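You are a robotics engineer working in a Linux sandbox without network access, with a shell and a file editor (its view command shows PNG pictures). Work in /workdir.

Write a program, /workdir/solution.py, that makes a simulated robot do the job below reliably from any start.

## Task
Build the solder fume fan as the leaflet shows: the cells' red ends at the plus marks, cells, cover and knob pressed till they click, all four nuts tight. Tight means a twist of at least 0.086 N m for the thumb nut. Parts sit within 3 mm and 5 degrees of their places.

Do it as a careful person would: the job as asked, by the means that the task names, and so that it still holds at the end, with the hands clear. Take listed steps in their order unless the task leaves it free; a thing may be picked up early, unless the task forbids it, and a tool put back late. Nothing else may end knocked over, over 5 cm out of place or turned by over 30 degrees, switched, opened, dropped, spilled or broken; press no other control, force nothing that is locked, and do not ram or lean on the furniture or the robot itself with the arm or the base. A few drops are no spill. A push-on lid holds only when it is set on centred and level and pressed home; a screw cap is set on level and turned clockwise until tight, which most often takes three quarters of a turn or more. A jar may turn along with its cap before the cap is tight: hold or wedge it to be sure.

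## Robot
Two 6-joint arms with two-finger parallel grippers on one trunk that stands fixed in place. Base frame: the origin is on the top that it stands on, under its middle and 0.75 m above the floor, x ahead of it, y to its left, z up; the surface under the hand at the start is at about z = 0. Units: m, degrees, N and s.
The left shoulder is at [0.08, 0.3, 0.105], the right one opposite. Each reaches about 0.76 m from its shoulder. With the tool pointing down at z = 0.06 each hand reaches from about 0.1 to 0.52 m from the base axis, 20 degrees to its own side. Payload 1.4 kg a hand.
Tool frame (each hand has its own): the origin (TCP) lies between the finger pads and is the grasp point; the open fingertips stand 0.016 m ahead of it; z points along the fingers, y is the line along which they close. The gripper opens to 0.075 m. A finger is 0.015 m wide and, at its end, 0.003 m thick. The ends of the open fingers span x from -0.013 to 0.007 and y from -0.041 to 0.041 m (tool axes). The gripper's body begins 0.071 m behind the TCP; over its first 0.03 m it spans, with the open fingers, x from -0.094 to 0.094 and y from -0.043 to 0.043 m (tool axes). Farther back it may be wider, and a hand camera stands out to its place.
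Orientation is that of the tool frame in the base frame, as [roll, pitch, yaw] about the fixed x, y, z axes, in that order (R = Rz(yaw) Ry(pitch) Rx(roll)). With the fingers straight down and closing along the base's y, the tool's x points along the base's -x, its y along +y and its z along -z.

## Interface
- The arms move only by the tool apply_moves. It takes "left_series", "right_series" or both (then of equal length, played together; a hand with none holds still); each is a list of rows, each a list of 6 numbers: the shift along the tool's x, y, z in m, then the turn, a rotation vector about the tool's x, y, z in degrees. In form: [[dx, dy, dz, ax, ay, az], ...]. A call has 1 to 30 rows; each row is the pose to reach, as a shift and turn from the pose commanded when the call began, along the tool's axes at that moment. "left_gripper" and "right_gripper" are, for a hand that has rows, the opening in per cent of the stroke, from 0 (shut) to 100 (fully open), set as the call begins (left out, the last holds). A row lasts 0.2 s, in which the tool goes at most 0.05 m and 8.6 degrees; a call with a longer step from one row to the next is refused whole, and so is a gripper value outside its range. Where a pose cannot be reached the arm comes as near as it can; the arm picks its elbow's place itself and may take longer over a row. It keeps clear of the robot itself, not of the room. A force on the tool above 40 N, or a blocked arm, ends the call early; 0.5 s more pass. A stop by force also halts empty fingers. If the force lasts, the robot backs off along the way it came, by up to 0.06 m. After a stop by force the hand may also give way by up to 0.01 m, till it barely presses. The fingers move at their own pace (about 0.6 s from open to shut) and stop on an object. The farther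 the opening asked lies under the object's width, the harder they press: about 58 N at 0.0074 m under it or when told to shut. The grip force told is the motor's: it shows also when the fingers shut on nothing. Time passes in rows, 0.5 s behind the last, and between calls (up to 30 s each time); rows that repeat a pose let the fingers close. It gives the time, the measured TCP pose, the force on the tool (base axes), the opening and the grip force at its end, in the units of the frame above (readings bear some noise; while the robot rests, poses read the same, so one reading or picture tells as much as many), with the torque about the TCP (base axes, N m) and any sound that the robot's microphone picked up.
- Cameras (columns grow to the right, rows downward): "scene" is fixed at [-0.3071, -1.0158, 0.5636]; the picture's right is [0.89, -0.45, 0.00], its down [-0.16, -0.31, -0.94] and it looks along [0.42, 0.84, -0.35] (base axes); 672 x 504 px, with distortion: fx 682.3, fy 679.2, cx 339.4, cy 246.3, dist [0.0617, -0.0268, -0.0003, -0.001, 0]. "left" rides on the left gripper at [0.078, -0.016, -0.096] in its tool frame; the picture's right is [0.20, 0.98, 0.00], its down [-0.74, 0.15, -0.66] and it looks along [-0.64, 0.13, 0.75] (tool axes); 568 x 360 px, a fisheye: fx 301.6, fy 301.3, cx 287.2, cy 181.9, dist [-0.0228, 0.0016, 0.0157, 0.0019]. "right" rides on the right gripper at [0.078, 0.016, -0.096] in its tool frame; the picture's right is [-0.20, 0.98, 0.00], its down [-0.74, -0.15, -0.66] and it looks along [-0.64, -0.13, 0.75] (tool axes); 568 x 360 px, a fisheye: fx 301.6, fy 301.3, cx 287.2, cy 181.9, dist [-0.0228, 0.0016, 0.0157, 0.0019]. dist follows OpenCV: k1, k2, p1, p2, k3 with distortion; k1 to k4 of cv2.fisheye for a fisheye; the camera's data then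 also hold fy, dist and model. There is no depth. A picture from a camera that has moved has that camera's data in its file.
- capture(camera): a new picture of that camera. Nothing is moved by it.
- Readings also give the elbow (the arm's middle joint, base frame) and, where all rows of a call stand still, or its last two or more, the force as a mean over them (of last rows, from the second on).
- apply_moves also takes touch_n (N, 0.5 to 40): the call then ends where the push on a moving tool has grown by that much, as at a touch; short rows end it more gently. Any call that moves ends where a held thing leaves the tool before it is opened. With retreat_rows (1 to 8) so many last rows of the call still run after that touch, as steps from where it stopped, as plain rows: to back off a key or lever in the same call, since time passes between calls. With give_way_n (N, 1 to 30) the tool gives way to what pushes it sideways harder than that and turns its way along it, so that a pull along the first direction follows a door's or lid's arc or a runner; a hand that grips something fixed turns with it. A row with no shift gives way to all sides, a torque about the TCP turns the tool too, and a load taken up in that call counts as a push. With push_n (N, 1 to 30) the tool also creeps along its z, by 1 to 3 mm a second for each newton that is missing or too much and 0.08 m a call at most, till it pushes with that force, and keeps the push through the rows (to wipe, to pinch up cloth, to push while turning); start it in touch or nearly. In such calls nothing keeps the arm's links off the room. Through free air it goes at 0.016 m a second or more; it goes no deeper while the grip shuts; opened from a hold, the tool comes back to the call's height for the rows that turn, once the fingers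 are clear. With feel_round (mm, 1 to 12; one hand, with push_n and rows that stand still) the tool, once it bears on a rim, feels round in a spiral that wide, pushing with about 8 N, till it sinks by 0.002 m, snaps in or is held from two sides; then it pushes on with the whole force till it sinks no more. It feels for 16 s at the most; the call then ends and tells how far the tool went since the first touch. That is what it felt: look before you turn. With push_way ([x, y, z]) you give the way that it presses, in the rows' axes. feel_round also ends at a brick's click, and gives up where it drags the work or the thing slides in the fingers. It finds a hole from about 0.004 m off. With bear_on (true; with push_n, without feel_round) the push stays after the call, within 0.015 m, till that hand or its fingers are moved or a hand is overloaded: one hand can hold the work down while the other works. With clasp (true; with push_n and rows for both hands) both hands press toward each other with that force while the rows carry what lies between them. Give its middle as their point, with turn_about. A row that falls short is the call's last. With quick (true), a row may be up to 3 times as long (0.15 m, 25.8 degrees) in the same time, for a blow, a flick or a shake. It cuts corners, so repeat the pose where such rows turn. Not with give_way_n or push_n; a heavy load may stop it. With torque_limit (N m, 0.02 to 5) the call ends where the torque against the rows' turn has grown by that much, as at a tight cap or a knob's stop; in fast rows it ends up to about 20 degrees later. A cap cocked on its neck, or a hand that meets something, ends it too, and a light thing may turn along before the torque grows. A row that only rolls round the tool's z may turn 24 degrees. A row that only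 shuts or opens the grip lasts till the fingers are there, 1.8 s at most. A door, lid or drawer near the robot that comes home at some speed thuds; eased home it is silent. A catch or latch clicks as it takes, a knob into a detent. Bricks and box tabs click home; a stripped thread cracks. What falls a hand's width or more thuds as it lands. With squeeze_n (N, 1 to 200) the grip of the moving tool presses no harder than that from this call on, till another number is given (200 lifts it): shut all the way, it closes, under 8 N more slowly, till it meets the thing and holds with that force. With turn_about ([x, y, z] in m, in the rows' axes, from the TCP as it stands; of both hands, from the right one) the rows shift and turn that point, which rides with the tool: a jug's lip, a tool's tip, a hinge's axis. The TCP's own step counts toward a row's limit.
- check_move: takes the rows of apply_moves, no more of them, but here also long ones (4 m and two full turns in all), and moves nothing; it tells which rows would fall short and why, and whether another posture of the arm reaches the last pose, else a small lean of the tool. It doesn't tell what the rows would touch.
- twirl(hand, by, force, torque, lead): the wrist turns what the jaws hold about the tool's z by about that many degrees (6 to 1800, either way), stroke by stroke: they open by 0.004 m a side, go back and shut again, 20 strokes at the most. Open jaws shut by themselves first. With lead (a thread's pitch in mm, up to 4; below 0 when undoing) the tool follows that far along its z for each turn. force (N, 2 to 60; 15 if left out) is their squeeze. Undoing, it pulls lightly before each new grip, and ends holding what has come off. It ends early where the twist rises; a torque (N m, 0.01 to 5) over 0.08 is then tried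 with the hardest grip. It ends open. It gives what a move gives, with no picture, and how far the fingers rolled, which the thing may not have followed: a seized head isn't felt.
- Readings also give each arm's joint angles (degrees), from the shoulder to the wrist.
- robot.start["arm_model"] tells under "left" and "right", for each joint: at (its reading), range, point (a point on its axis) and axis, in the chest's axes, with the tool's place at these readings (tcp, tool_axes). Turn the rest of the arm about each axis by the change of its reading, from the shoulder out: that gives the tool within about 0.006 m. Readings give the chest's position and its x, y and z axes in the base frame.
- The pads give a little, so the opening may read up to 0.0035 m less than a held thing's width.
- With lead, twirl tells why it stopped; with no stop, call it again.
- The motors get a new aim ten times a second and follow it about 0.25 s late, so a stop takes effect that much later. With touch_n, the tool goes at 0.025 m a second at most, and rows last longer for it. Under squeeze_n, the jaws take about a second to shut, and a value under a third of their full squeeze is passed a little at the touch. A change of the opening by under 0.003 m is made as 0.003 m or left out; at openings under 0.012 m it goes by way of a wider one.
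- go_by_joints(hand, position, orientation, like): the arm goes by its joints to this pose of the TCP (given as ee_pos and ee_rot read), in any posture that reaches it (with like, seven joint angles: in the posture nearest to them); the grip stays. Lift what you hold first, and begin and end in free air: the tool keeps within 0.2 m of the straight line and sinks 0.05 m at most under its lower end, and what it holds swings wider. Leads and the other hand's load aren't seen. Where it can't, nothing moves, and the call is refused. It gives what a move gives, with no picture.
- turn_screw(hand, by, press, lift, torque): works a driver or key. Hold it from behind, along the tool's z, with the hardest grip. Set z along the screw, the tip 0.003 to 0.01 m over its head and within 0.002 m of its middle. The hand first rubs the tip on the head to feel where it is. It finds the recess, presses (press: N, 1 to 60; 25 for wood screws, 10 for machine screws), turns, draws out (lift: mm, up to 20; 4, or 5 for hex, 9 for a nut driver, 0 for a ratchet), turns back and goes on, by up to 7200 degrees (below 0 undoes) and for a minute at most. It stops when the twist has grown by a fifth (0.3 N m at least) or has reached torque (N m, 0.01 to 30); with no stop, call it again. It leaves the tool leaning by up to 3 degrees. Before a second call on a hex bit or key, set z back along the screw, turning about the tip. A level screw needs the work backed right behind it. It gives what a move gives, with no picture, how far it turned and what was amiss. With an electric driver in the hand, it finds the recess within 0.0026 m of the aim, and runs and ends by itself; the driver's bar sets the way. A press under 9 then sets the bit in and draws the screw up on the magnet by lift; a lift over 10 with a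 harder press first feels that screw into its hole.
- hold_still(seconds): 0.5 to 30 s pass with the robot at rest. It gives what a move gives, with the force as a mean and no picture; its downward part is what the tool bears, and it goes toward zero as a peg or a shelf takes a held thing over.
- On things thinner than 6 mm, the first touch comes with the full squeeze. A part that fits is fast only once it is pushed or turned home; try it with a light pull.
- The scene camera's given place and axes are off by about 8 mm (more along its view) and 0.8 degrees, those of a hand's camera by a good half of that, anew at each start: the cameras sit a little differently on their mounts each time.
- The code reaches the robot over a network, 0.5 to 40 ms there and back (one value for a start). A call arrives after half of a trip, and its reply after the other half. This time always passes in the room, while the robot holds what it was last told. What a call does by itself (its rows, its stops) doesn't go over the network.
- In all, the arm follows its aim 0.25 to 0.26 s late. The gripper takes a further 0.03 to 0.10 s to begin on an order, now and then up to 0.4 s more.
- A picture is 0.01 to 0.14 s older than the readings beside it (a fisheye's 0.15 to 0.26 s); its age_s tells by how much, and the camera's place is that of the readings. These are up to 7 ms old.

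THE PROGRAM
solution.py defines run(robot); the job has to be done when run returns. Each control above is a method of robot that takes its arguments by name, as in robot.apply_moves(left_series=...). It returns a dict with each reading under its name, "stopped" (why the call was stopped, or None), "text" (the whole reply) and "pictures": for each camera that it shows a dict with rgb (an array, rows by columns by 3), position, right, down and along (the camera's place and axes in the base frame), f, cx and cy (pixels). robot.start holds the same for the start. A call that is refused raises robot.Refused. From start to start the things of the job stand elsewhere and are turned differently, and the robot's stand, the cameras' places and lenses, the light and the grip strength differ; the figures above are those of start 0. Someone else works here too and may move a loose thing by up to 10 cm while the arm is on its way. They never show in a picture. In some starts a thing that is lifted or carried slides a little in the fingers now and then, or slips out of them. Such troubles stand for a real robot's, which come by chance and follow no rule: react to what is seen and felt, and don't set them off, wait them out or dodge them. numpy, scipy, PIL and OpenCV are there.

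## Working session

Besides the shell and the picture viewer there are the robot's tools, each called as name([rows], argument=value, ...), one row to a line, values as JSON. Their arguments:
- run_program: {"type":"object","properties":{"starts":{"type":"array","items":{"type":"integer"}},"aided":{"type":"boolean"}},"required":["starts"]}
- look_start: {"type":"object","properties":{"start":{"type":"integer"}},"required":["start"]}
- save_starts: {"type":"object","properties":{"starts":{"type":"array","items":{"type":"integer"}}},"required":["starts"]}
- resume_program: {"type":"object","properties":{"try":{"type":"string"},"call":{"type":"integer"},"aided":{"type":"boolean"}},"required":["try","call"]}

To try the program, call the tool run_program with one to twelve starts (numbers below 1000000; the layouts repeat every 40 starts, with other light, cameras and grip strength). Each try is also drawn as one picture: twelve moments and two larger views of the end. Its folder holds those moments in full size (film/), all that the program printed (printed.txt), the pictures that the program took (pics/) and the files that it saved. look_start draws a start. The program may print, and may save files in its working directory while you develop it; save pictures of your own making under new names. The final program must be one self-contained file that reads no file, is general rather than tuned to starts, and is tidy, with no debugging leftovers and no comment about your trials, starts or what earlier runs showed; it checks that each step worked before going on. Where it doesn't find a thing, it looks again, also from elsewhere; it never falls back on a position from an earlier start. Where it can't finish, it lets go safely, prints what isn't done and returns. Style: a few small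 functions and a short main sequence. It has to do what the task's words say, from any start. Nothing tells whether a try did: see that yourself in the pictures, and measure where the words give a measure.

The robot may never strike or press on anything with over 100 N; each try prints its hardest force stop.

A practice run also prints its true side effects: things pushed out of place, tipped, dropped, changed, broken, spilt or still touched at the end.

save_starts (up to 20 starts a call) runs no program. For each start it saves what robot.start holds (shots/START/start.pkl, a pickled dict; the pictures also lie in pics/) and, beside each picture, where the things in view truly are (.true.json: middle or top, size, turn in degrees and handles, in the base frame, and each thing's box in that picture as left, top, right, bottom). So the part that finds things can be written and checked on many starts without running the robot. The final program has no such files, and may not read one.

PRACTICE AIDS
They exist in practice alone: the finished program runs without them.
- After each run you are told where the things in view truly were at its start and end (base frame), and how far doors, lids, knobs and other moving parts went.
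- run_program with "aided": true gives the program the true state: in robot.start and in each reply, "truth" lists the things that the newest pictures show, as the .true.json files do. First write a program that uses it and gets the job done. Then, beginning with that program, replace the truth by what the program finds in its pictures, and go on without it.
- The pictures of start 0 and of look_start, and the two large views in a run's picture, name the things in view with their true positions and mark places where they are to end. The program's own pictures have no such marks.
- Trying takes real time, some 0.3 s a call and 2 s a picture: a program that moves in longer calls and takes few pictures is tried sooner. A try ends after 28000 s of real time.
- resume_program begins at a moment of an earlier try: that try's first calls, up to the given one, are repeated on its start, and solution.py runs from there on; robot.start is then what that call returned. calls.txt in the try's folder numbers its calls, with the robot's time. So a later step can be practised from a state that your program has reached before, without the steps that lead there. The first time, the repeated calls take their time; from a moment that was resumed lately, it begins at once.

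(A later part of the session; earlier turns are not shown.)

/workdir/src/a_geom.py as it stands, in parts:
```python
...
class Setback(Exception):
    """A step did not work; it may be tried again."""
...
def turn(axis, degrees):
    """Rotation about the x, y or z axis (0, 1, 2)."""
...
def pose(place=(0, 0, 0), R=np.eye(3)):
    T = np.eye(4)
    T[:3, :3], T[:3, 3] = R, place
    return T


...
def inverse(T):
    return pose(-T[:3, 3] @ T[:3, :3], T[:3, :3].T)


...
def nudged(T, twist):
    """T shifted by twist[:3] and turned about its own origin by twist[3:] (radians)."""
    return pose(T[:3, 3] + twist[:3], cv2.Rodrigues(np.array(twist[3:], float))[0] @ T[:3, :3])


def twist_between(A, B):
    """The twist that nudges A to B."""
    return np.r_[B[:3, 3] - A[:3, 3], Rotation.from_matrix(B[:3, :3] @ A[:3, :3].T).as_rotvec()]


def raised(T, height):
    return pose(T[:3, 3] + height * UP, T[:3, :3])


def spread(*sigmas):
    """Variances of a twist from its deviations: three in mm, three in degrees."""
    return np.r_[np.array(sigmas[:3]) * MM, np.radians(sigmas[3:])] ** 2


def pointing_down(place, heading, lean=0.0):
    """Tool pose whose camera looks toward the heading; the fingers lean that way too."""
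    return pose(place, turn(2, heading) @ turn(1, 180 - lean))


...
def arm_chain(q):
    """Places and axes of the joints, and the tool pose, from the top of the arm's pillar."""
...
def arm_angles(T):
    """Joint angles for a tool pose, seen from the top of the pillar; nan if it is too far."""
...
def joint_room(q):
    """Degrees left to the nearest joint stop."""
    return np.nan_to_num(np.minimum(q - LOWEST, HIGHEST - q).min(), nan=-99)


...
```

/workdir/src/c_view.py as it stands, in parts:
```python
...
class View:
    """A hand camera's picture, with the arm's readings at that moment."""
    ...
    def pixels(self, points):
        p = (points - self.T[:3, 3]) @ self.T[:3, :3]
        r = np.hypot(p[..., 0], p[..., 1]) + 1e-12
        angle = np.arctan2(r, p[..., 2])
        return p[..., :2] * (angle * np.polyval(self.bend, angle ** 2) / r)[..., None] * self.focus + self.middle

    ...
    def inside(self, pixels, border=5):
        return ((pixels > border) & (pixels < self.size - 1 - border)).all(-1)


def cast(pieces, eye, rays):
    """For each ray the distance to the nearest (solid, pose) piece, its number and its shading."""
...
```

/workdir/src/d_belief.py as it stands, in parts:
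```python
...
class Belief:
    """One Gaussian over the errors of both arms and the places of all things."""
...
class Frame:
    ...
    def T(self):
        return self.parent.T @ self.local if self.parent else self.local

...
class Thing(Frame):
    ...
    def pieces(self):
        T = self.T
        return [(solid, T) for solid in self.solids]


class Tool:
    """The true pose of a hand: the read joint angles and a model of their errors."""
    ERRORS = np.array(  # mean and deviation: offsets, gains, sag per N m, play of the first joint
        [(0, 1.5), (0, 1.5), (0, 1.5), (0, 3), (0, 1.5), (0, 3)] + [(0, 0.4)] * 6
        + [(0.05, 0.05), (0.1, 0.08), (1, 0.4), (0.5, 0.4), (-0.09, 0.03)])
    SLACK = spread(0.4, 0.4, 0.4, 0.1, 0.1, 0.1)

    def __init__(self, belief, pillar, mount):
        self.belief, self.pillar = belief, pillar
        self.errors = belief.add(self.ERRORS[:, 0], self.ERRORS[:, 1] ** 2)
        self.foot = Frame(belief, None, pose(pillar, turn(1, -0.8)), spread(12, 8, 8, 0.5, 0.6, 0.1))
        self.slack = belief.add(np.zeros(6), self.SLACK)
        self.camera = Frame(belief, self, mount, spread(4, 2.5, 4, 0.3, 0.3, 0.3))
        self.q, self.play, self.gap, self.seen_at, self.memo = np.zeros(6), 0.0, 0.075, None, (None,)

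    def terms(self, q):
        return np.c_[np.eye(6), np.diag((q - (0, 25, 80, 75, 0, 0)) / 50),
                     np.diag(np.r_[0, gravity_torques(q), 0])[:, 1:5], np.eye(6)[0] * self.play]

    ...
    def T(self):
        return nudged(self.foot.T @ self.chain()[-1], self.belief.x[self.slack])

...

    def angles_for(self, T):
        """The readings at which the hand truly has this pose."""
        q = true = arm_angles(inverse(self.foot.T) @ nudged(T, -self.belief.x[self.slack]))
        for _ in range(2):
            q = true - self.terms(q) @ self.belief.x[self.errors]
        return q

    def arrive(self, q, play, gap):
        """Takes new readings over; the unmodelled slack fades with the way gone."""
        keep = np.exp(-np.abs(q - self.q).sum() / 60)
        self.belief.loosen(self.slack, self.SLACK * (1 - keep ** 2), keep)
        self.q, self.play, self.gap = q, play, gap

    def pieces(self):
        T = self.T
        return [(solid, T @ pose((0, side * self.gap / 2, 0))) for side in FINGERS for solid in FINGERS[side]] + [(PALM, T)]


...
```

View /workdir/tmp/a.png

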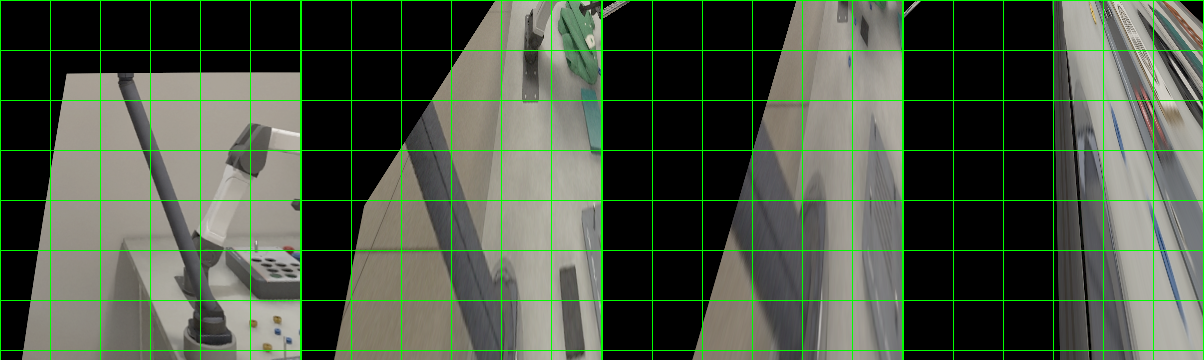

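```bash
cd /workdir; python3 - <<'E'
s=open('src/d_belief.py').read()
s=s.replace('''        [(0, 1.5), (0, 1.5), (0, 1.5), (0, 3), (0, 1.5), (0, 3)] + [(0, 0.4)] * 6
        + [(0.05, 0.05), (0.1, 0.08), (1, 0.4), (0.5, 0.4), (-0.09, 0.03)])''','''        [(0, 1.5), (0, 1.2), (0, 1.2), (0, 3), (0, 1.8), (0, 3.5)]
        + [(0.1, 0.15), (0, 0.15), (0.14, 0.15), (0.2, 0.25), (-0.42, 0.15), (0, 0.1)]
        + [(0.05, 0.02), (0.09, 0.04), (0.97, 0.15), (0.68, 0.1), (-0.12, 0.03)])''')
s=s.replace("spread(4, 2.5, 4, 0.3, 0.3, 0.3)","spread(4.5, 3, 4.5, 0.3, 0.3, 0.3)")
open('src/d_belief.py','w').write(s)
E
cat > src/e_arm.py <<'E'
# ---------------------------------------------------------------- moving an arm

TRAVEL_HEIGHT = 0.135
ROW_SHIFT, ROW_TURN = 0.035, 7.5


def read_pose(reply, side):
    return pose(reply[side + '_ee_pos'], Rotation.from_euler('xyz', reply[side + '_ee_rot'], degrees=True).as_matrix())


def eased_steps(length):
    """Shares of a way that is so many full rows long, with a soft start and end."""
    n = int(np.ceil(length + 2 * min(1, length + 0.01)))
    speed = np.minimum(np.minimum(np.arange(n) + 1, n - np.arange(n)), 3)
    shares = np.cumsum(speed) / speed.sum()
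    return shares if speed.max() / speed.sum() * length <= 1.05 else eased_steps(length + 0.5)


def rows_apart(A, B, shift=ROW_SHIFT):
    twist = twist_between(A, B)
    return max(np.linalg.norm(twist[:3]) / shift, np.degrees(np.linalg.norm(twist[3:])) / ROW_TURN)


class Arm:
    """Moves a hand to true poses, and makes up for the friction of its joints."""

    def __init__(self, robot, side, belief):
        self.robot, self.side, self.sign = robot, side, 1 if side == 'left' else -1
        self.pillar = pose((0.06, 0.3 * self.sign, 0.105))
        mount = Rotation.from_euler('xyz', (-41.04, 0, 90 - 11.7 * self.sign), degrees=True).as_matrix()
        self.tool = Tool(belief, self.pillar[:3, 3], pose((0.0782, -0.0163 * self.sign, -0.0958), mount))
        self.friction = np.outer([-1, 1], [0.15, 0.27, 0.25, 0.15, 0.2, 0.2])
        self.take_readings(robot.start)
        self.aim, self.goal = self.tool.q, self.tool.T

    def take_readings(self, reply):
        q = arm_angles(inverse(self.pillar) @ read_pose(reply, self.side))
        self.tool.arrive(q, np.clip(self.tool.play + (q[0] - self.tool.q[0]) / 0.12, -1, 1), reply[self.side + '_finger_gap'])
        self.reply = reply

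    def send(self, aims, gap=None, **options):
        """Plays one set of joint aims a row. Gives the reason if it ends early."""
        if gap is not None:
            options[self.side + '_gripper'] = float(np.clip(gap / 0.075 * 100, 0, 100))
        for first in range(0, len(aims), 30):
            start, rows, rolled = inverse(arm_chain(self.aim)[-1]), [], np.zeros(3)
            for self.aim in aims[first:first + 30]:
                twist = twist_between(np.eye(4), start @ arm_chain(self.aim)[-1])
                if twist[3:] @ rolled < -2:
                    twist[3:] *= 1 - 2 * np.pi / np.linalg.norm(twist[3:])
                rolled = twist[3:]
                rows.append([*map(float, twist[:3]), *map(float, np.degrees(rolled))])
            self.take_readings(self.robot.apply_moves(**{self.side + '_series': rows}, **options))
            ended = self.reply['stopped'] or next((key for key in self.reply if 'reach' in key), None)
            if ended:
                self.aim, self.goal = self.tool.q, self.tool.T
                return ended

    def follow(self, path, free=True, **options):
        """Goes through the readings in path; each joint's aim leads by what its friction takes."""
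        last, lead, way, aims = self.tool.q, self.aim - self.tool.q, np.zeros(6, int), []
        for q in path:
            moving = np.abs(q - last) > 0.025
            way, last = np.where(moving, np.sign(q - last), way), np.where(moving, q, last)
            lead = np.where(moving, np.where(way > 0, self.friction[1], self.friction[0]), lead)
            aims.append(last + lead)
        ended = self.send(aims + aims[-1:], **options)
        if free and not ended:
            for k, chosen in enumerate((way < 0, way > 0)):
                self.friction[k] += 0.6 * chosen * (np.clip(self.aim - self.tool.q, -1, 1) - self.friction[k])
        return ended

    def eased(self, T):
        """T, or the nearest pose that the arm reaches by leaning the hand outward and sinking."""
        out = np.degrees(np.arctan2(*(T - self.pillar)[1::-1, 3]))
        for k in range(40):
            E = pose(T[:3, 3] - max(k - 12, 0) * 3 * MM * UP, turn(2, out) @ turn(1, -2 * min(k, 12)) @ turn(2, -out) @ T[:3, :3])
            if joint_room(self.tool.angles_for(E)) > 1.5:
                return E
        raise Setback('a pose is out of reach')

    def glide(self, T, shift=ROW_SHIFT, **options):
        """Goes along a straight line."""
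        start, self.goal = self.tool.T, T
        twist = twist_between(start, T)
        path = [self.tool.angles_for(nudged(start, twist * share)) for share in eased_steps(rows_apart(start, T, shift))]
        if np.isnan(path).any():
            raise Setback('a pose is out of reach')
        return self.follow(np.clip(path, LOWEST + 0.6, HIGHEST - 0.6), **options)

    def settle(self, T, within=0.3 * MM, **options):
        """Glides to T and makes good what the readings still lack."""
        for _ in range(6):
            if self.glide(T, **options):
                raise Setback('the hand was stopped on its way')
            miss = twist_between(self.tool.T, T)
            if np.linalg.norm(miss * (1, 1, 0.4, 0.02, 0.02, 0.03)) < within:
                break

    def swing(self, stations, **options):
        """Goes through joint space, by way of some sets of readings."""
        corners = np.array([self.tool.q] + list(stations))
        fine = np.concatenate([np.linspace(a, b, 12)[1:] for a, b in zip(corners, corners[1:])])
        fine = np.r_[corners[:1], fine]
        poses = [arm_chain(q)[-1] for q in fine]
        way = np.cumsum([0] + [rows_apart(A, B) + 1e-6 for A, B in zip(poses, poses[1:])])
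        if self.follow(np.array([np.interp(eased_steps(way[-1]) * way[-1], way, column) for column in fine.T]).T, **options):
            raise Setback('the hand was stopped on its way')

    def travel(self, T, **options):
        """Rises, swings over and comes down to T."""
        ends = [self.tool.angles_for(self.eased(raised(E, max(TRAVEL_HEIGHT - E[2, 3], 0)))) for E in (self.tool.T, T)]
        self.goal = T
        self.swing(ends + [self.tool.angles_for(T)], **options)

    def grip(self, gap, rows=3, **options):
        self.send([self.aim] * rows, gap, **options)

    def view(self):
        return View(self.robot.capture(camera=self.side)['pictures'][self.side], self.tool)


E
cat > dev/harness.py <<'E'
import load,pickle,time,numpy as np
class Proxy:
    """logs calls; survives pickling"""
    real=None; n=0; log=[]; aided=None
    Refused=Exception
    def __init__(s,robot): Proxy.real=robot; Proxy.Refused=robot.Refused
    def __getstate__(s): return {}
    def __setstate__(s,d): pass
    @property
    def start(s): return Proxy.real.start
    def __getattr__(s,name):
        if name.startswith('__'): raise AttributeError(name)
        def call(**kw):
            o=getattr(Proxy.real,name)(**kw); Proxy.n+=1
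            Proxy.log.append((Proxy.n,name,kw,{k:v for k,v in o.items() if k!='pictures'}))
            if o.get('truth'):
                for t in o['truth']: Proxy.last_truth=o['truth']
            return o
        return call
def note(*a):
    with open('notes.txt','a') as f: print(Proxy.n,*a,file=f)
def checkpoint(name,state): pickle.dump((Proxy.n,state),open(f'ck_{name}.pkl','wb')); note('CHECKPOINT',name)
def restore(path):
    Proxy.n,state=pickle.load(open(path,'rb')); return state
def finish(): pickle.dump(Proxy.log,open('calls.pkl','wb'))
E
cat > dev/cover.py <<'E'
from load import *
class R: start=pickle.load(open('/workdir/shots/0/start.pkl','rb'))
B=Belief();A={s:Arm(R,s,B) for s in ('left','right')}
X,Y=np.meshgrid(np.arange(-.04,.52,.02),np.arange(-.34,.341,.02));G=np.stack([X,Y,0*X+.01],-1).reshape(-1,3)
G=G[(np.hypot(G[:,0],G[:,1])>.06)&(np.hypot(G[:,0]-.06,abs(G[:,1])-.3)>.11)&(np.hypot(G[:,0],G[:,1])<.53)]
def cov(side,c):
    a=A[side];s=a.sign;T=pointing_down((c[0],s*c[1],c[2]),-s*c[3],c[4]);q=a.tool.angles_for(T)
    if joint_room(q)<4: return None
    a.tool.q=q;v=View(R.start['pictures'][side],a.tool);v.T=a.tool.camera.T;e=v.T[:3,3];d=np.linalg.norm(G-e,axis=1)
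    if np.hypot(e[0]+.04,e[1])<.13: return None
    ok=v.inside(v.pixels(G),20)&np.isinf(cast(a.tool.pieces(),e,(G-e)/d[:,None])[0])
    return ok*np.clip((.25/d)**3,0,1)
C={}
for c in itertools.product(np.arange(.14,.37,.04),np.arange(-.02,.36,.04),(.14,),range(-60,171,15),(0,)):
    l=cov('left',c)
    if l is not None: C[c]=l+cov('right',c)
keys=list(C);M=np.array([C[k] for k in keys]);f=lambda t:(1-np.exp(-t*1.2)).sum(-1)
ch=[]
for it in range(40):
    if len(ch)==7: ch.pop(0)
    ch.append(int(f(M[ch].sum(0)+M).argmax()))
print(np.array([keys[i] for i in ch]));t=M[ch].sum(0);print(np.percentile(t,[0,2,10,50]),G[np.argsort(t)[:10]])
E
cd dev; python3 cover.py
```

```text
[[  0.3    0.3    0.14 105.     0.  ]
 [  0.34   0.3    0.14 120.     0.  ]
 [  0.14   0.18   0.14 105.     0.  ]
 [  0.34   0.14   0.14 135.     0.  ]
 [  0.18   0.22   0.14  75.     0.  ]
 [  0.34   0.22   0.14 135.     0.  ]
 [  0.14   0.1    0.14 120.     0.  ]]
[0.57 1.55 1.96 2.84] [[ 0.36  0.34  0.01]
 [ 0.36 -0.34  0.01]
 [-0.04 -0.24  0.01]
 [-0.02 -0.06  0.01]
 [-0.02  0.06  0.01]
 [-0.04  0.24  0.01]
 [ 0.42 -0.32  0.01]
 [ 0.42  0.32  0.01]
 [ 0.4   0.34  0.01]
 [ 0.4  -0.34  0.01]]
```

```bash
cd /workdir; cat >> dev/cover.py <<'E'
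S=[(.30,.30,.14,0,0),(.34,.16,.14,20,5),(.28,.04,.135,10,10),(.16,.12,.15,30,-5),(.18,.22,.16,90,0),(.14,.12,.14,120,0),(.30,.10,.135,130,0),(.32,.28,.14,105,0)]
print([cov('left',c) is None for c in S])
t=sum(cov(s,c) for c in S for s in A if cov(s,c) is not None);print(np.percentile(t,[0,2,10,50]),G[np.argsort(t)[:6]])
E
cd dev; python3 cover.py | tail -8
cat > /workdir/solution.py <<'E'
import sys; sys.path.insert(0,'/workdir/dev')
from load import *
from harness import *
SURVEY=[(.30,.30,.14,0,0),(.34,.16,.14,20,5),(.28,.04,.135,10,10),(.16,.12,.15,30,-5),(.18,.22,.16,90,0),(.14,.12,.14,120,0),(.30,.10,.135,130,0),(.32,.28,.14,105,0)]
def run(robot):
    r=Proxy(robot);B=Belief();A={s:Arm(r,s,B) for s in ('left','right')};out=[]
    for a in A.values():
        for x,y,z,h,l in SURVEY:
            a.travel(a.eased(pointing_down((x,a.sign*y,z),-a.sign*h,l)))
            o=r.capture(camera=a.side);out.append(dict(side=a.side,pic=o['pictures'][a.side],q=a.tool.q,play=a.tool.play,gap=a.tool.gap,truth=o.get('truth')))
            note(a.side,twist_between(a.tool.T,a.goal)[:3]*1e3,a.reply['t'])
        if TEST:
          rng=np.random.default_rng(0)
          for k in range(4):
            T=pointing_down((rng.uniform(.15,.3),a.sign*rng.uniform(0,.1),.125),-a.sign*rng.uniform(0,120)); a.travel(T)
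            for d in ([0,0,0],[.001,0,0],[0,-.001,0],[0,0,-.003],[0,.0005,-.003]):
                T=pose(T[:3,3]+d,T[:3,:3]);e=[]
                for i in range(3): a.glide(T); e.append(twist_between(a.tool.T,T)[:3]*1e3)
                note(d,*e)
            note(a.friction.ravel(),a.reply['t'])
        a.travel(pointing_down((.27,a.sign*.37,.16),a.sign*15))
    pickle.dump(out,open('survey.pkl','wb'));finish()
TEST=True
E
```

```text
 [ 0.4  -0.34  0.01]]
[False, False, False, True, True, False, False, False]
[0.   0.59 0.99 2.06] [[ 0.2  -0.34  0.01]
 [ 0.22 -0.34  0.01]
 [ 0.24 -0.34  0.01]
 [ 0.2   0.34  0.01]
 [ 0.22  0.34  0.01]
 [ 0.24  0.34  0.01]]
```

run_program(starts=[0], aided=true)

```text
start 0: the program ran to its end; ended at 184 s after 162 calls; force stops 0; side effects: none; picture: runs/007_start0/film.png
truly, at the start (base frame, m): fume fan base middle [0.19, -0.067, 0.037], turned -170.0 degrees; rubber spacer middle [0.224, 0.082, 0.005], turned 175.0 degrees; rubber spacer middle [0.174, 0.088, 0.005], turned 149.0 degrees; rubber spacer middle [0.181, 0.051, 0.005], turned 111.0 degrees; rubber spacer middle [0.32, -0.083, 0.005], turned 92.0 degrees; square fan middle [0.465, 0.112, 0.013], turned -55.0 degrees; filter frame middle [0.471, -0.158, 0.006], turned -156.0 degrees; carbon filter middle [0.042, -0.099, 0.005], turned -76.0 degrees; fan guard middle [0.368, 0.022, 0.016], turned -92.0 degrees; round cell middle [0.352, 0.121, 0.014], turned -92.0 degrees; round cell middle [0.39, 0.12, 0.014], turned 88.0 degrees; thumb nut middle [0.135, 0.119, 0.006], turned 124.0 degrees; thumb nut middle [0.123, 0.021, 0.006], turned -149.0 degrees; thumb nut middle [0.195, 0.136, 0.006], turned -33.0 degrees; thumb nut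 middle [0.273, 0.154, 0.006], turned 137.0 degrees; cell cover middle [0.34, -0.17, 0.012], turned -139.0 degrees
truly, at the end (base frame, m): fume fan base middle [0.19, -0.067, 0.037], turned -170.0 degrees; rubber spacer middle [0.224, 0.082, 0.005], turned 175.0 degrees; rubber spacer middle [0.174, 0.088, 0.005], turned 149.0 degrees; rubber spacer middle [0.181, 0.051, 0.005], turned 111.0 degrees; rubber spacer middle [0.32, -0.083, 0.005], turned 92.0 degrees; square fan middle [0.465, 0.112, 0.013], turned -55.0 degrees; filter frame middle [0.471, -0.158, 0.006], turned -156.0 degrees; carbon filter middle [0.042, -0.099, 0.005], turned -76.0 degrees; fan guard middle [0.368, 0.022, 0.016], turned -92.0 degrees; round cell middle [0.352, 0.121, 0.014], turned -92.0 degrees; round cell middle [0.39, 0.12, 0.014], turned 88.0 degrees; thumb nut middle [0.135, 0.119, 0.006], turned 124.0 degrees; thumb nut middle [0.123, 0.021, 0.006], turned -149.0 degrees; thumb nut middle [0.195, 0.136, 0.006], turned -33.0 degrees; thumb nut middle [0.273, 0.154, 0.006], turned 137.0 degrees; cell cover middle [0.34, -0.17, 0.012], turned -139.0 degrees
```

```bash
cd /workdir; cat runs/007_start0/notes.txt | sed 's/  */ /g' | awk 'NR<22 || NR>52'; tail -3 runs/007_start0/calls.txt | cut -c1-300
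```

```text
2 left [ 0.77 -0.29 -0.84] 1.9
4 left [-0.53 -2.08 0.59] 4.2
6 left [-0.36 3.41 -2.37] 6.1
8 left [ 0.23 -0.65 0.69] 8.3
10 left [ 0.21 0.56 -0.44] 11.3
12 left [-1.6 -3.3 2.02] 13.3
14 left [1.17 1.2 1.3 ] 15.5
16 left [ 1.15 -1.8 -0.64] 17.9
20 [0, 0, 0] [-0.56 1.63 -0.91] [-0.21 0.35 0.88] [0.52 0.53 0.59]
23 [0.001, 0, 0] [0.67 1.32 0.69] [ 0.09 1.13 -0.52] [ 0.08 0.23 -0.42]
26 [0, -0.001, 0] [-0.36 -0.23 -0.12] [-0.49 0.27 -0.53] [ 0.1 -0.13 0.48]
29 [0, 0, -0.003] [ 0.71 -0.39 0.5 ] [0.5 0.13 0.9 ] [0.13 0.31 0.4 ]
32 [0, 0.0005, -0.003] [0.49 0.27 1.91] [ 0.95 -0.33 2.01] [ 0.33 -0.13 0.6 ]
32 [-0.14 -0.21 -0.87 0.3 -0.08 -0.15 0.06 0.44 -0.35 0.67 0.08 0.15] 36.1
36 [0, 0, 0] [ 0.16 -0.37 -1.43] [-0.13 0.7 -1.11] [ 0.68 -0.53 -0.61]
39 [0.001, 0, 0] [-0.86 3.04 -2.3 ] [ 0.94 -4.03 -0.07] [-0.74 1.31 -1.02]
42 [0, -0.001, 0] [-0.34 -0.43 0.98] [ 0.46 -1.08 -0.03] [0.45 0.7 0.29]
45 [0, 0, -0.003] [ 0.71 0.48 -0.3 ] [ 0.78 0.14 -0.19] [0.05 0.05 0.69]
48 [0, 0.0005, -0.003] [-1.06 0.52 -0.41] [-0.17 0.07 -0.01] [-0.14 -0.02 -0.01]
48 [ 0.08 0.19 -0.43 -0.03 -0.14 -0.03 0.22 0.42 -0.05 0.2 -0.09 0.06] 54.6
52 [0, 0, 0] [0.05 0.65 1.09] [-0.44 0.46 0.39] [-0.1 -0.26 1.09]
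133 [0, 0, 0] [-0.04 -0.15 0.49] [-0.92 -0.24 0.48] [-0.59 0.08 0.18]
136 [0.001, 0, 0] [-0.41 -0.34 -2.32] [ 0.64 -0.05 0.09] [1.19 0.53 0.29]
139 [0, -0.001, 0] [ 0.48 -0.33 0.28] [-0.36 -0.01 0.17] [-0.58 -0.13 -0.93]
142 [0, 0, -0.003] [0.47 0.43 1.08] [ 0.51 0.04 -0.71] [ 0.18 -0.29 -0.11]
145 [0, 0.0005, -0.003] [-0.24 -0.08 -0.61] [-0.33 0. -0.91] [-0.22 0.35 0.79]
145 [-0.1 -0.25 -0.32 -0.15 -0.19 -0.09 0.12 0.32 0.06 0.14 0.12 0. ] 163.2
149 [0, 0, 0] [-0.22 -0.22 1.11] [-0.23 0.11 1.21] [-0.05 0.38 -1.19]
152 [0.001, 0, 0] [ 0.46 0.4 -0.2 ] [-1.11 -1.49 0.81] [-0.24 -0.91 0.21]
155 [0, -0.001, 0] [ 1.16 -0.14 0.3 ] [1.4 0.08 0.09] [-0.04 0.54 -0.01]
158 [0, 0, -0.003] [-0.36 0.2 -1.1 ] [-1.15 1.04 0.09] [ 0.85 1.43 -0. ]
161 [0, 0.0005, -0.003] [-0.84 0.37 -1.29] [0.05 0.68 0.11] [-0.14 0.04 -0.89]
161 [-0.09 -0.21 -0.47 -0.28 -0.18 -0.34 0.36 0.31 0.24 0.12 -0.03 0.22] 180.6
160 179.7 s apply_moves
161 180.6 s apply_moves
162 183.8 s apply_moves
```

```bash
cat > /workdir/solution.py <<'E'
import sys; sys.path.insert(0,'/workdir/dev')
from load import *
from harness import *
def run(robot):
    r=Proxy(robot);B=Belief();a=Arm(r,'left',B);out=[]
    a.travel(pointing_down((.25,.05,.125),-40))
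    q0=a.aim.copy()
    def rec(tag): out.append((tag,a.reply['t'],a.aim-q0,a.tool.q-q0,np.array(a.reply['left_joint angles']),a.reply['left_ft_force']))
    rec('arr')
    for i in range(3): a.send([q0]); rec('hold')
    for d in list(np.arange(.1,1.05,.15))+list(np.arange(.85,-.6,-.15))+list(np.arange(-.35,.3,.15)):
        a.send([q0+d*np.array([1,1,-1,1,1,1])]); rec('st')
    a.send([q0+1]); rec('big')
    for i in range(2): a.send([a.aim]); rec('hold')
    a.take_readings(r.hold_still(seconds=3)); rec('hs')
    rng=np.random.default_rng(0)
    for k in range(12):
        c=q0+rng.uniform(-1,1,6)
        a.send([c+s*np.array([1,1,-1,1,1,1]) for s in (.6,.6,-.5,-.5,.4,.4,-.3,-.3,.2,.2,-.1,-.1,0)]); rec('dith')
    pickle.dump(out,open('out.pkl','wb'));finish()
E
```

```text
(no output)
```

run_program(starts=[0])

```text
start 0: the program ran to its end; ended at 66 s after 42 calls; force stops 0; side effects: none; picture: runs/008_start0/film.png
truly, at the start (base frame, m): fume fan base middle [0.19, -0.067, 0.037], turned -170.0 degrees; rubber spacer middle [0.224, 0.082, 0.005], turned 175.0 degrees; rubber spacer middle [0.174, 0.088, 0.005], turned 149.0 degrees; rubber spacer middle [0.181, 0.051, 0.005], turned 111.0 degrees; rubber spacer middle [0.32, -0.083, 0.005], turned 92.0 degrees; square fan middle [0.465, 0.112, 0.013], turned -55.0 degrees; filter frame middle [0.471, -0.158, 0.006], turned -156.0 degrees; carbon filter middle [0.042, -0.099, 0.005], turned -76.0 degrees; fan guard middle [0.368, 0.022, 0.016], turned -92.0 degrees; round cell middle [0.352, 0.121, 0.014], turned -92.0 degrees; round cell middle [0.39, 0.12, 0.014], turned 88.0 degrees; thumb nut middle [0.135, 0.119, 0.006], turned 124.0 degrees; thumb nut middle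 [0.123, 0.021, 0.006], turned -149.0 degrees; thumb nut middle [0.195, 0.136, 0.006], turned -33.0 degrees; thumb nut middle [0.273, 0.154, 0.006], turned 137.0 degrees; cell cover middle [0.34, -0.17, 0.012], turned -139.0 degrees
truly, at the end (base frame, m): fume fan base middle [0.19, -0.067, 0.037], turned -170.0 degrees; rubber spacer middle [0.224, 0.082, 0.005], turned 175.0 degrees; rubber spacer middle [0.174, 0.088, 0.005], turned 149.0 degrees; rubber spacer middle [0.181, 0.051, 0.005], turned 111.0 degrees; rubber spacer middle [0.32, -0.083, 0.005], turned 92.0 degrees; square fan middle [0.465, 0.112, 0.013], turned -55.0 degrees; filter frame middle [0.471, -0.158, 0.006], turned -156.0 degrees; carbon filter middle [0.042, -0.099, 0.005], turned -76.0 degrees; fan guard middle [0.368, 0.022, 0.016], turned -92.0 degrees; round cell middle [0.352, 0.121, 0.014], turned -92.0 degrees; round cell middle [0.39, 0.12, 0.014], turned 88.0 degrees; thumb nut middle [0.135, 0.119, 0.006], turned 124.0 degrees; thumb nut middle [0.123, 0.021, 0.006], turned -149.0 degrees; thumb nut middle [0.195, 0.136, 0.006], turned -33.0 degrees; thumb nut middle [0.273, 0.154, 0.006], turned 137.0 degrees; cell cover middle [0.34, -0.17, 0.012], turned -139.0 degrees
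```

```bash
cd /workdir; python3 - <<'E'
import pickle,numpy as np,glob
np.set_printoptions(linewidth=200,suppress=True,precision=2,sign=' ',floatmode='fixed')
for tag,t,aim,q,ja,f in pickle.load(open(sorted(glob.glob('runs/*/out.pkl'))[-1],'rb')): print(tag,t,'%.2f'%aim[0],q if tag!='dith' else '',aim-q,f)
E
```

```text
arr 3.1 0.00 [ 0.11  0.37 -0.15 -0.09 -0.12 -0.14] [-0.11 -0.37  0.15  0.09  0.12  0.14] [-2.8, 3.1, -2.4]
hold 3.9 0.00 [ 0.23  0.36 -0.14 -0.18  0.00 -0.16] [-0.23 -0.36  0.14  0.18 -0.00  0.16] [0.0, 0.3, -0.4]
hold 4.7 0.00 [ 0.23  0.36 -0.14 -0.18  0.00 -0.16] [-0.23 -0.36  0.14  0.18 -0.00  0.16] [0.3, 0.1, -0.3]
hold 5.4 0.00 [ 0.23  0.36 -0.14 -0.18  0.00 -0.16] [-0.23 -0.36  0.14  0.18 -0.00  0.16] [-0.7, -0.5, 1.0]
st 6.1 0.10 [ 0.23  0.36 -0.14 -0.18  0.00 -0.16] [-0.13 -0.26  0.04  0.28  0.10  0.26] [0.2, -0.2, 0.0]
st 6.9 0.25 [ 0.28  0.38 -0.30  0.25  0.36  0.29] [-0.03 -0.13  0.05  0.00 -0.11 -0.04] [-0.8, 0.8, -0.4]
st 7.6 0.40 [ 0.39  0.25 -0.16  0.10  0.28  0.18] [ 0.01  0.15 -0.24  0.30  0.12  0.22] [-0.5, -1.2, -0.6]
st 8.4 0.55 [ 0.38  0.41 -0.38  0.34  0.65  0.50] [ 0.17  0.14 -0.17  0.21 -0.10  0.05] [-0.8, 1.7, -1.4]
st 9.1 0.70 [ 0.60  0.40 -0.38  0.36  0.65  0.37] [ 0.10  0.30 -0.32  0.34  0.05  0.33] [-0.5, 0.1, -0.8]
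st 9.9 0.85 [ 0.70  0.96 -1.00  0.97  0.84  0.67] [ 0.15 -0.11  0.15 -0.12  0.01  0.18] [-2.0, 1.6, -1.2]
st 10.6 1.00 [ 1.01  0.99 -0.98  0.81  0.86  0.76] [-0.01  0.01 -0.02  0.19  0.14  0.24] [-0.1, -0.3, 1.3]
st 11.4 0.85 [ 0.88  0.95 -0.94  0.82  0.86  0.79] [-0.03 -0.10  0.09  0.03 -0.01  0.06] [0.4, -0.7, 0.9]
st 12.1 0.70 [ 0.77  1.03 -1.03  0.93  0.85  0.50] [-0.07 -0.33  0.33 -0.23 -0.15  0.20] [-1.4, 0.7, -0.6]
st 12.9 0.55 [ 0.76  0.84 -0.68  0.69  0.45  0.51] [-0.21 -0.29  0.13 -0.14  0.10  0.04] [4.5, -6.3, 2.2]
st 13.7 0.40 [ 0.33  0.79 -0.56  0.56  0.67  0.54] [ 0.07 -0.39  0.16 -0.16 -0.27 -0.14] [-0.1, 2.4, -0.9]
st 14.4 0.25 [ 0.29  0.58 -0.40  0.26  0.44  0.18] [-0.04 -0.33  0.15 -0.01 -0.19  0.07] [0.8, -1.7, 0.7]
st 15.2 0.10 [ 0.10  0.54 -0.33  0.34  0.51  0.27] [-0.00 -0.44  0.23 -0.24 -0.41 -0.17] [-0.2, 0.5, -1.3]
st 16.1 -0.05 [ 0.04  0.07  0.26 -0.26  0.10  0.13] [-0.09 -0.12 -0.21  0.21 -0.15 -0.18] [2.5, -4.5, 1.6]
st 16.9 -0.20 [-0.17  0.11  0.20 -0.20 -0.21 -0.16] [-0.03 -0.31  0.00 -0.00  0.01 -0.04] [0.7, -0.7, 0.3]
st 17.8 -0.35 [-0.46 -0.11  0.47 -0.56 -0.26 -0.36] [ 0.11 -0.24 -0.12  0.21 -0.09  0.01] [-2.3, 5.5, -2.0]
st 18.6 -0.50 [-0.56 -0.13  0.47 -0.54 -0.26 -0.27] [ 0.06 -0.37  0.03  0.04 -0.24 -0.23] [1.0, -0.6, 0.7]
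st 19.3 -0.35 [-0.35 -0.19  0.54 -0.54 -0.26 -0.38] [-0.00 -0.16 -0.19  0.19 -0.09  0.03] [0.7, -1.2, 0.4]
st 20.1 -0.20 [-0.28 -0.15  0.52 -0.47 -0.27 -0.15] [ 0.08 -0.05 -0.32  0.27  0.07 -0.05] [-0.7, -0.2, 0.0]
st 20.8 -0.05 [-0.18 -0.11  0.46 -0.46 -0.27 -0.15] [ 0.13  0.06 -0.41  0.41  0.22  0.10] [-0.4, -0.9, 0.4]
st 21.6 0.10 [-0.20 -0.02 -0.05  0.03  0.12  0.27] [ 0.30  0.12 -0.05  0.07 -0.02 -0.17] [-2.0, 1.4, -0.6]
st 22.3 0.25 [ 0.01 -0.02 -0.30  0.28  0.12  0.16] [ 0.24  0.27  0.05 -0.03  0.13  0.09] [-0.8, 0.9, -0.7]
big 23.1 1.00 [ 0.66  0.60  0.68  1.11  1.04  1.01] [ 0.34  0.40  0.32 -0.11 -0.04 -0.01] [2.6, -5.4, 2.9]
hold 23.8 1.00 [ 0.59  0.62  0.73  1.17  1.11  1.07] [ 0.41  0.38  0.27 -0.17 -0.11 -0.07] [0.0, -0.5, 0.2]
hold 24.5 1.00 [ 0.59  0.62  0.73  1.17  1.11  1.07] [ 0.41  0.38  0.27 -0.17 -0.11 -0.07] [0.2, -1.0, 0.8]
hs 28.1 1.00 [ 0.60  0.60  0.77  1.14  1.11  1.06] [ 0.40  0.40  0.23 -0.14 -0.11 -0.06] [0.3, -0.7, 1.4]
dith 31.2 0.27  [-0.08  0.45 -0.88  0.47  0.01  0.13] [-0.7, 0.5, -0.9]
dith 34.4 0.21  [ 0.14  0.31 -0.75  0.37  0.08 -0.09] [-0.4, 1.2, 0.1]
dith 37.5 0.71  [ 0.08  0.33 -0.45  0.42 -0.08 -0.15] [0.3, -0.5, 0.5]
dith 40.7 -0.40  [ 0.08 -0.19  0.00  0.06 -0.02 -0.04] [-0.8, 0.6, -0.5]
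dith 43.9 0.23  [ 0.10  0.03 -0.38  0.34  0.09  0.06] [-2.1, 2.6, -2.6]
dith 47.0 0.38  [ 0.14  0.23 -0.34  0.25  0.02  0.09] [0.4, -0.1, 1.1]
dith 50.2 -0.03  [ 0.23  0.15 -0.12  0.05  0.07  0.02] [-0.4, 0.2, 0.3]
dith 53.4 0.19  [ 0.11  0.18 -0.32  0.14 -0.00 -0.05] [-3.8, 3.0, -1.3]
dith 56.5 -0.83  [-0.03  0.00 -0.19  0.12  0.08  0.04] [-0.4, 0.4, 0.0]
dith 59.6 -0.33  [ 0.09  0.20 -0.14 -0.01  0.12  0.21] [0.5, -0.4, 0.7]
dith 62.8 -0.19  [-0.11  0.24 -0.20 -0.10  0.26  0.20] [-1.4, 1.1, -0.9]
dith 65.9 -0.60  [ 0.18  0.26 -0.32  0.09 -0.11 -0.20] [-2.0, 1.4, -0.3]
```

```bash
cat > /workdir/solution.py <<'E'
import sys; sys.path.insert(0,'/workdir/dev')
from load import *
from harness import *
def run(robot):
    r=Proxy(robot);B=Belief();a=Arm(r,'left',B);out=[];rng=np.random.default_rng(0)
    for P,h in (((.25,.05,.105),-40),((.18,-.04,.105),-120)):
      a.travel(pointing_down(P,h))
      T0=arm_chain(a.aim)[-1];rad=T0[:3,3]*[1,1,0];rad/=np.linalg.norm(rad);tan=np.cross(UP,rad)
      def cyc(tag,offs):
        E=[]
        for k in range(9):
            T=pose(T0[:3,3]+rng.uniform(-.0005,.0005,3),T0[:3,:3])
            a.send([arm_angles(pose(T[:3,3]+(o[0]*rad+o[1]*tan+o[2]*UP)*MM,T[:3,:3])) for o in offs])
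            e=twist_between(T,arm_chain(a.tool.q)[-1])[:3]*1e3;E.append([e@rad,e@tan,e[2]])
        note(tag,np.mean(E[1:],0),np.std(E[1:],0))
      cyc('vert slow',[(0,0,z) for z in (8,8,6,4,2,0,0,0)])
      cyc('vert fast',[(0,0,z) for z in (12,12,12,4,0,0,0)])
      cyc('vert vslow',[(0,0,z) for z in (6,6,5,4,3,2,1,0,0,0)])
      cyc('diag',[(0,z*.7,z) for z in (8,8,6,4,2,0,0,0)])
      cyc('side then down',[(0,5,8),(0,5,8),(0,3,8),(0,1.5,6),(0,0,4),(0,0,2),(0,0,0),(0,0,0),(0,0,0)])
      cyc('spiral',[(3*(1-k/10)*np.cos(k*1.6),3*(1-k/10)*np.sin(k*1.6),0) for k in range(11)]+[(0,0,0)]*2)
    finish()
E
```

```text
(no output)
```

run_program(starts=[0], aided=true)

```text
start 0: the program ran to its end; ended at 264 s after 110 calls; force stops 0; side effects: none; picture: runs/009_start0/film.png
truly, at the start (base frame, m): fume fan base middle [0.19, -0.067, 0.037], turned -170.0 degrees; rubber spacer middle [0.224, 0.082, 0.005], turned 175.0 degrees; rubber spacer middle [0.174, 0.088, 0.005], turned 149.0 degrees; rubber spacer middle [0.181, 0.051, 0.005], turned 111.0 degrees; rubber spacer middle [0.32, -0.083, 0.005], turned 92.0 degrees; square fan middle [0.465, 0.112, 0.013], turned -55.0 degrees; filter frame middle [0.471, -0.158, 0.006], turned -156.0 degrees; carbon filter middle [0.042, -0.099, 0.005], turned -76.0 degrees; fan guard middle [0.368, 0.022, 0.016], turned -92.0 degrees; round cell middle [0.352, 0.121, 0.014], turned -92.0 degrees; round cell middle [0.39, 0.12, 0.014], turned 88.0 degrees; thumb nut middle [0.135, 0.119, 0.006], turned 124.0 degrees; thumb nut middle [0.123, 0.021, 0.006], turned -149.0 degrees; thumb nut middle [0.195, 0.136, 0.006], turned -33.0 degrees; thumb nut middle [0.273, 0.154, 0.006],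 turned 137.0 degrees; cell cover middle [0.34, -0.17, 0.012], turned -139.0 degrees
truly, at the end (base frame, m): fume fan base middle [0.19, -0.067, 0.037], turned -170.0 degrees; rubber spacer middle [0.224, 0.082, 0.005], turned 175.0 degrees; rubber spacer middle [0.174, 0.088, 0.005], turned 149.0 degrees; rubber spacer middle [0.181, 0.051, 0.005], turned 111.0 degrees; rubber spacer middle [0.32, -0.083, 0.005], turned 92.0 degrees; square fan middle [0.465, 0.112, 0.013], turned -55.0 degrees; filter frame middle [0.471, -0.158, 0.006], turned -156.0 degrees; carbon filter middle [0.042, -0.099, 0.005], turned -76.0 degrees; fan guard middle [0.368, 0.022, 0.016], turned -92.0 degrees; round cell middle [0.352, 0.121, 0.014], turned -92.0 degrees; round cell middle [0.39, 0.12, 0.014], turned 88.0 degrees; thumb nut middle [0.135, 0.119, 0.006], turned 124.0 degrees; thumb nut middle [0.123, 0.021, 0.006], turned -149.0 degrees; thumb nut middle [0.195, 0.136, 0.006], turned -33.0 degrees; thumb nut middle [0.273, 0.154, 0.006], turned 137.0 degrees; cell cover middle [0.34, -0.17, 0.012], turned -139.0 degrees
```

```bash
cd /workdir; cat $(ls -d runs/* | tail -1)/notes.txt
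```

```text
10 vert slow [ 0.14 -0.28  0.81] [0.49 0.45 0.52]
19 vert fast [-0.37 -0.73  0.22] [0.88 0.3  1.11]
28 vert vslow [-0.19 -0.47  0.54] [0.76 0.28 0.96]
37 diag [-0.54  0.22  0.3 ] [0.4  0.46 0.74]
46 side then down [-1.04  0.4   0.13] [0.44 0.42 0.48]
55 spiral [-1.26 -0.27 -0.67] [0.47 0.33 0.44]
65 vert slow [-0.67 -0.05  0.37] [0.45 0.19 0.83]
74 vert fast [-0.28  0.48  0.22] [0.6  0.42 1.02]
83 vert vslow [-0.66  0.05  0.2 ] [0.59 0.28 1.  ]
92 diag [-1.02  0.78  0.5 ] [0.74 0.64 1.28]
101 side then down [-0.82  0.67  0.52] [0.51 0.41 1.08]
110 spiral [-0.55 -0.03 -0.51] [0.52 0.51 0.87]
```

```bash
cd /workdir; python3 - <<'E'
s=open('src/e_arm.py').read()
s=s.replace('''"""Moves a hand to true poses, and makes up for the friction of its joints."""''','''"""Moves a hand to true poses."""''')
s=s.replace("        self.friction = np.outer([-1, 1], [0.15, 0.27, 0.25, 0.15, 0.2, 0.2])\n","")
a=s.index("    def follow(");b=s.index("    def eased(")
s=s[:a]+s[b:]
a=s.index("    def glide(");b=s.index("    def swing(")
s=s[:a]+'''    def line(self, start, T, shift=ROW_SHIFT):
        """Joint aims along a straight line."""
        twist = twist_between(start, T)
        path = [self.tool.angles_for(nudged(start, twist * share)) for share in eased_steps(rows_apart(start, T, shift))]
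        if np.isnan(path).any():
            raise Setback('a pose is out of reach')
        return list(np.clip(path, LOWEST + 0.3, HIGHEST - 0.3))

    def glide(self, T, shift=ROW_SHIFT, rest=2, **options):
        path = self.line(self.tool.pose_at(self.aim), T, shift)
        return self.send(path + path[-1:] * rest, **options)

    def settle(self, T, within=0.6 * MM, tries=6, **options):
        """Glides to T, and aims beyond it by what the joints' friction holds back. Gives that aim."""
        aim = T
        for _ in range(tries):
            if self.glide(aim, **options):
                raise Setback('the hand was stopped on its way')
            miss = twist_between(self.tool.T, T)
            if np.linalg.norm(miss * (1, 1, 0.4, 0, 0, 0.03)) < within:
                break
            aim = nudged(aim, np.clip(0.6 * miss * (1, 1, 1, 0, 0, 1), -0.02, 0.02))
        return aim

'''+s[b:]
s=s.replace("if self.follow(np.array([np.interp(eased_steps(way[-1]) * way[-1], way, column) for column in fine.T]).T, **options):","path = list(np.array([np.interp(eased_steps(way[-1]) * way[-1], way, column) for column in fine.T]).T)\n        if self.send(path + path[-1:] * 2, **options):")
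s=s.replace("corners = np.array([self.tool.q]","corners = np.array([self.aim]")
s=s.replace("self.aim, self.goal = self.tool.q, self.tool.T","self.aim = self.tool.q").replace("        self.goal = T\n","")
open('src/e_arm.py','w').write(s)
s=open('src/d_belief.py').read()
s=s.replace('''    def angles_for(self, T):''','''    def pose_at(self, q):
        """The true pose at other readings."""
        T = arm_chain(q + self.terms(q) @ self.belief.x[self.errors])[-1]
        return nudged(self.foot.T @ T, self.belief.x[self.slack])

    def angles_for(self, T):''')
open('src/d_belief.py','w').write(s)
E
cat > /workdir/solution.py <<'E'
import sys; sys.path.insert(0,'/workdir/dev')
from load import *
from harness import *
SURVEY=[(.30,.30,.14,0,0),(.34,.16,.14,20,5),(.28,.04,.135,10,10),(.17,.15,.15,-15,0),(.18,.20,.16,75,0),(.14,.12,.14,120,0),(.30,.10,.135,130,0),(.29,.32,.15,105,0)]
def run(robot):
    r=Proxy(robot);B=Belief();A={s:Arm(r,s,B) for s in ('left','right')};out=[]
    for a in A.values():
        for x,y,z,h,l in SURVEY:
            a.travel(a.eased(pointing_down((x,a.sign*y,z),-a.sign*h,l)))
            o=r.capture(camera=a.side);out.append(dict(side=a.side,pic=o['pictures'][a.side],q=a.tool.q,play=a.tool.play,gap=a.tool.gap,truth=o.get('truth')))
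        a.travel(pointing_down((.27,a.sign*.37,.16),a.sign*15))
    pickle.dump(out,open('survey.pkl','wb'));finish()
E
```

```text
(no output)
```

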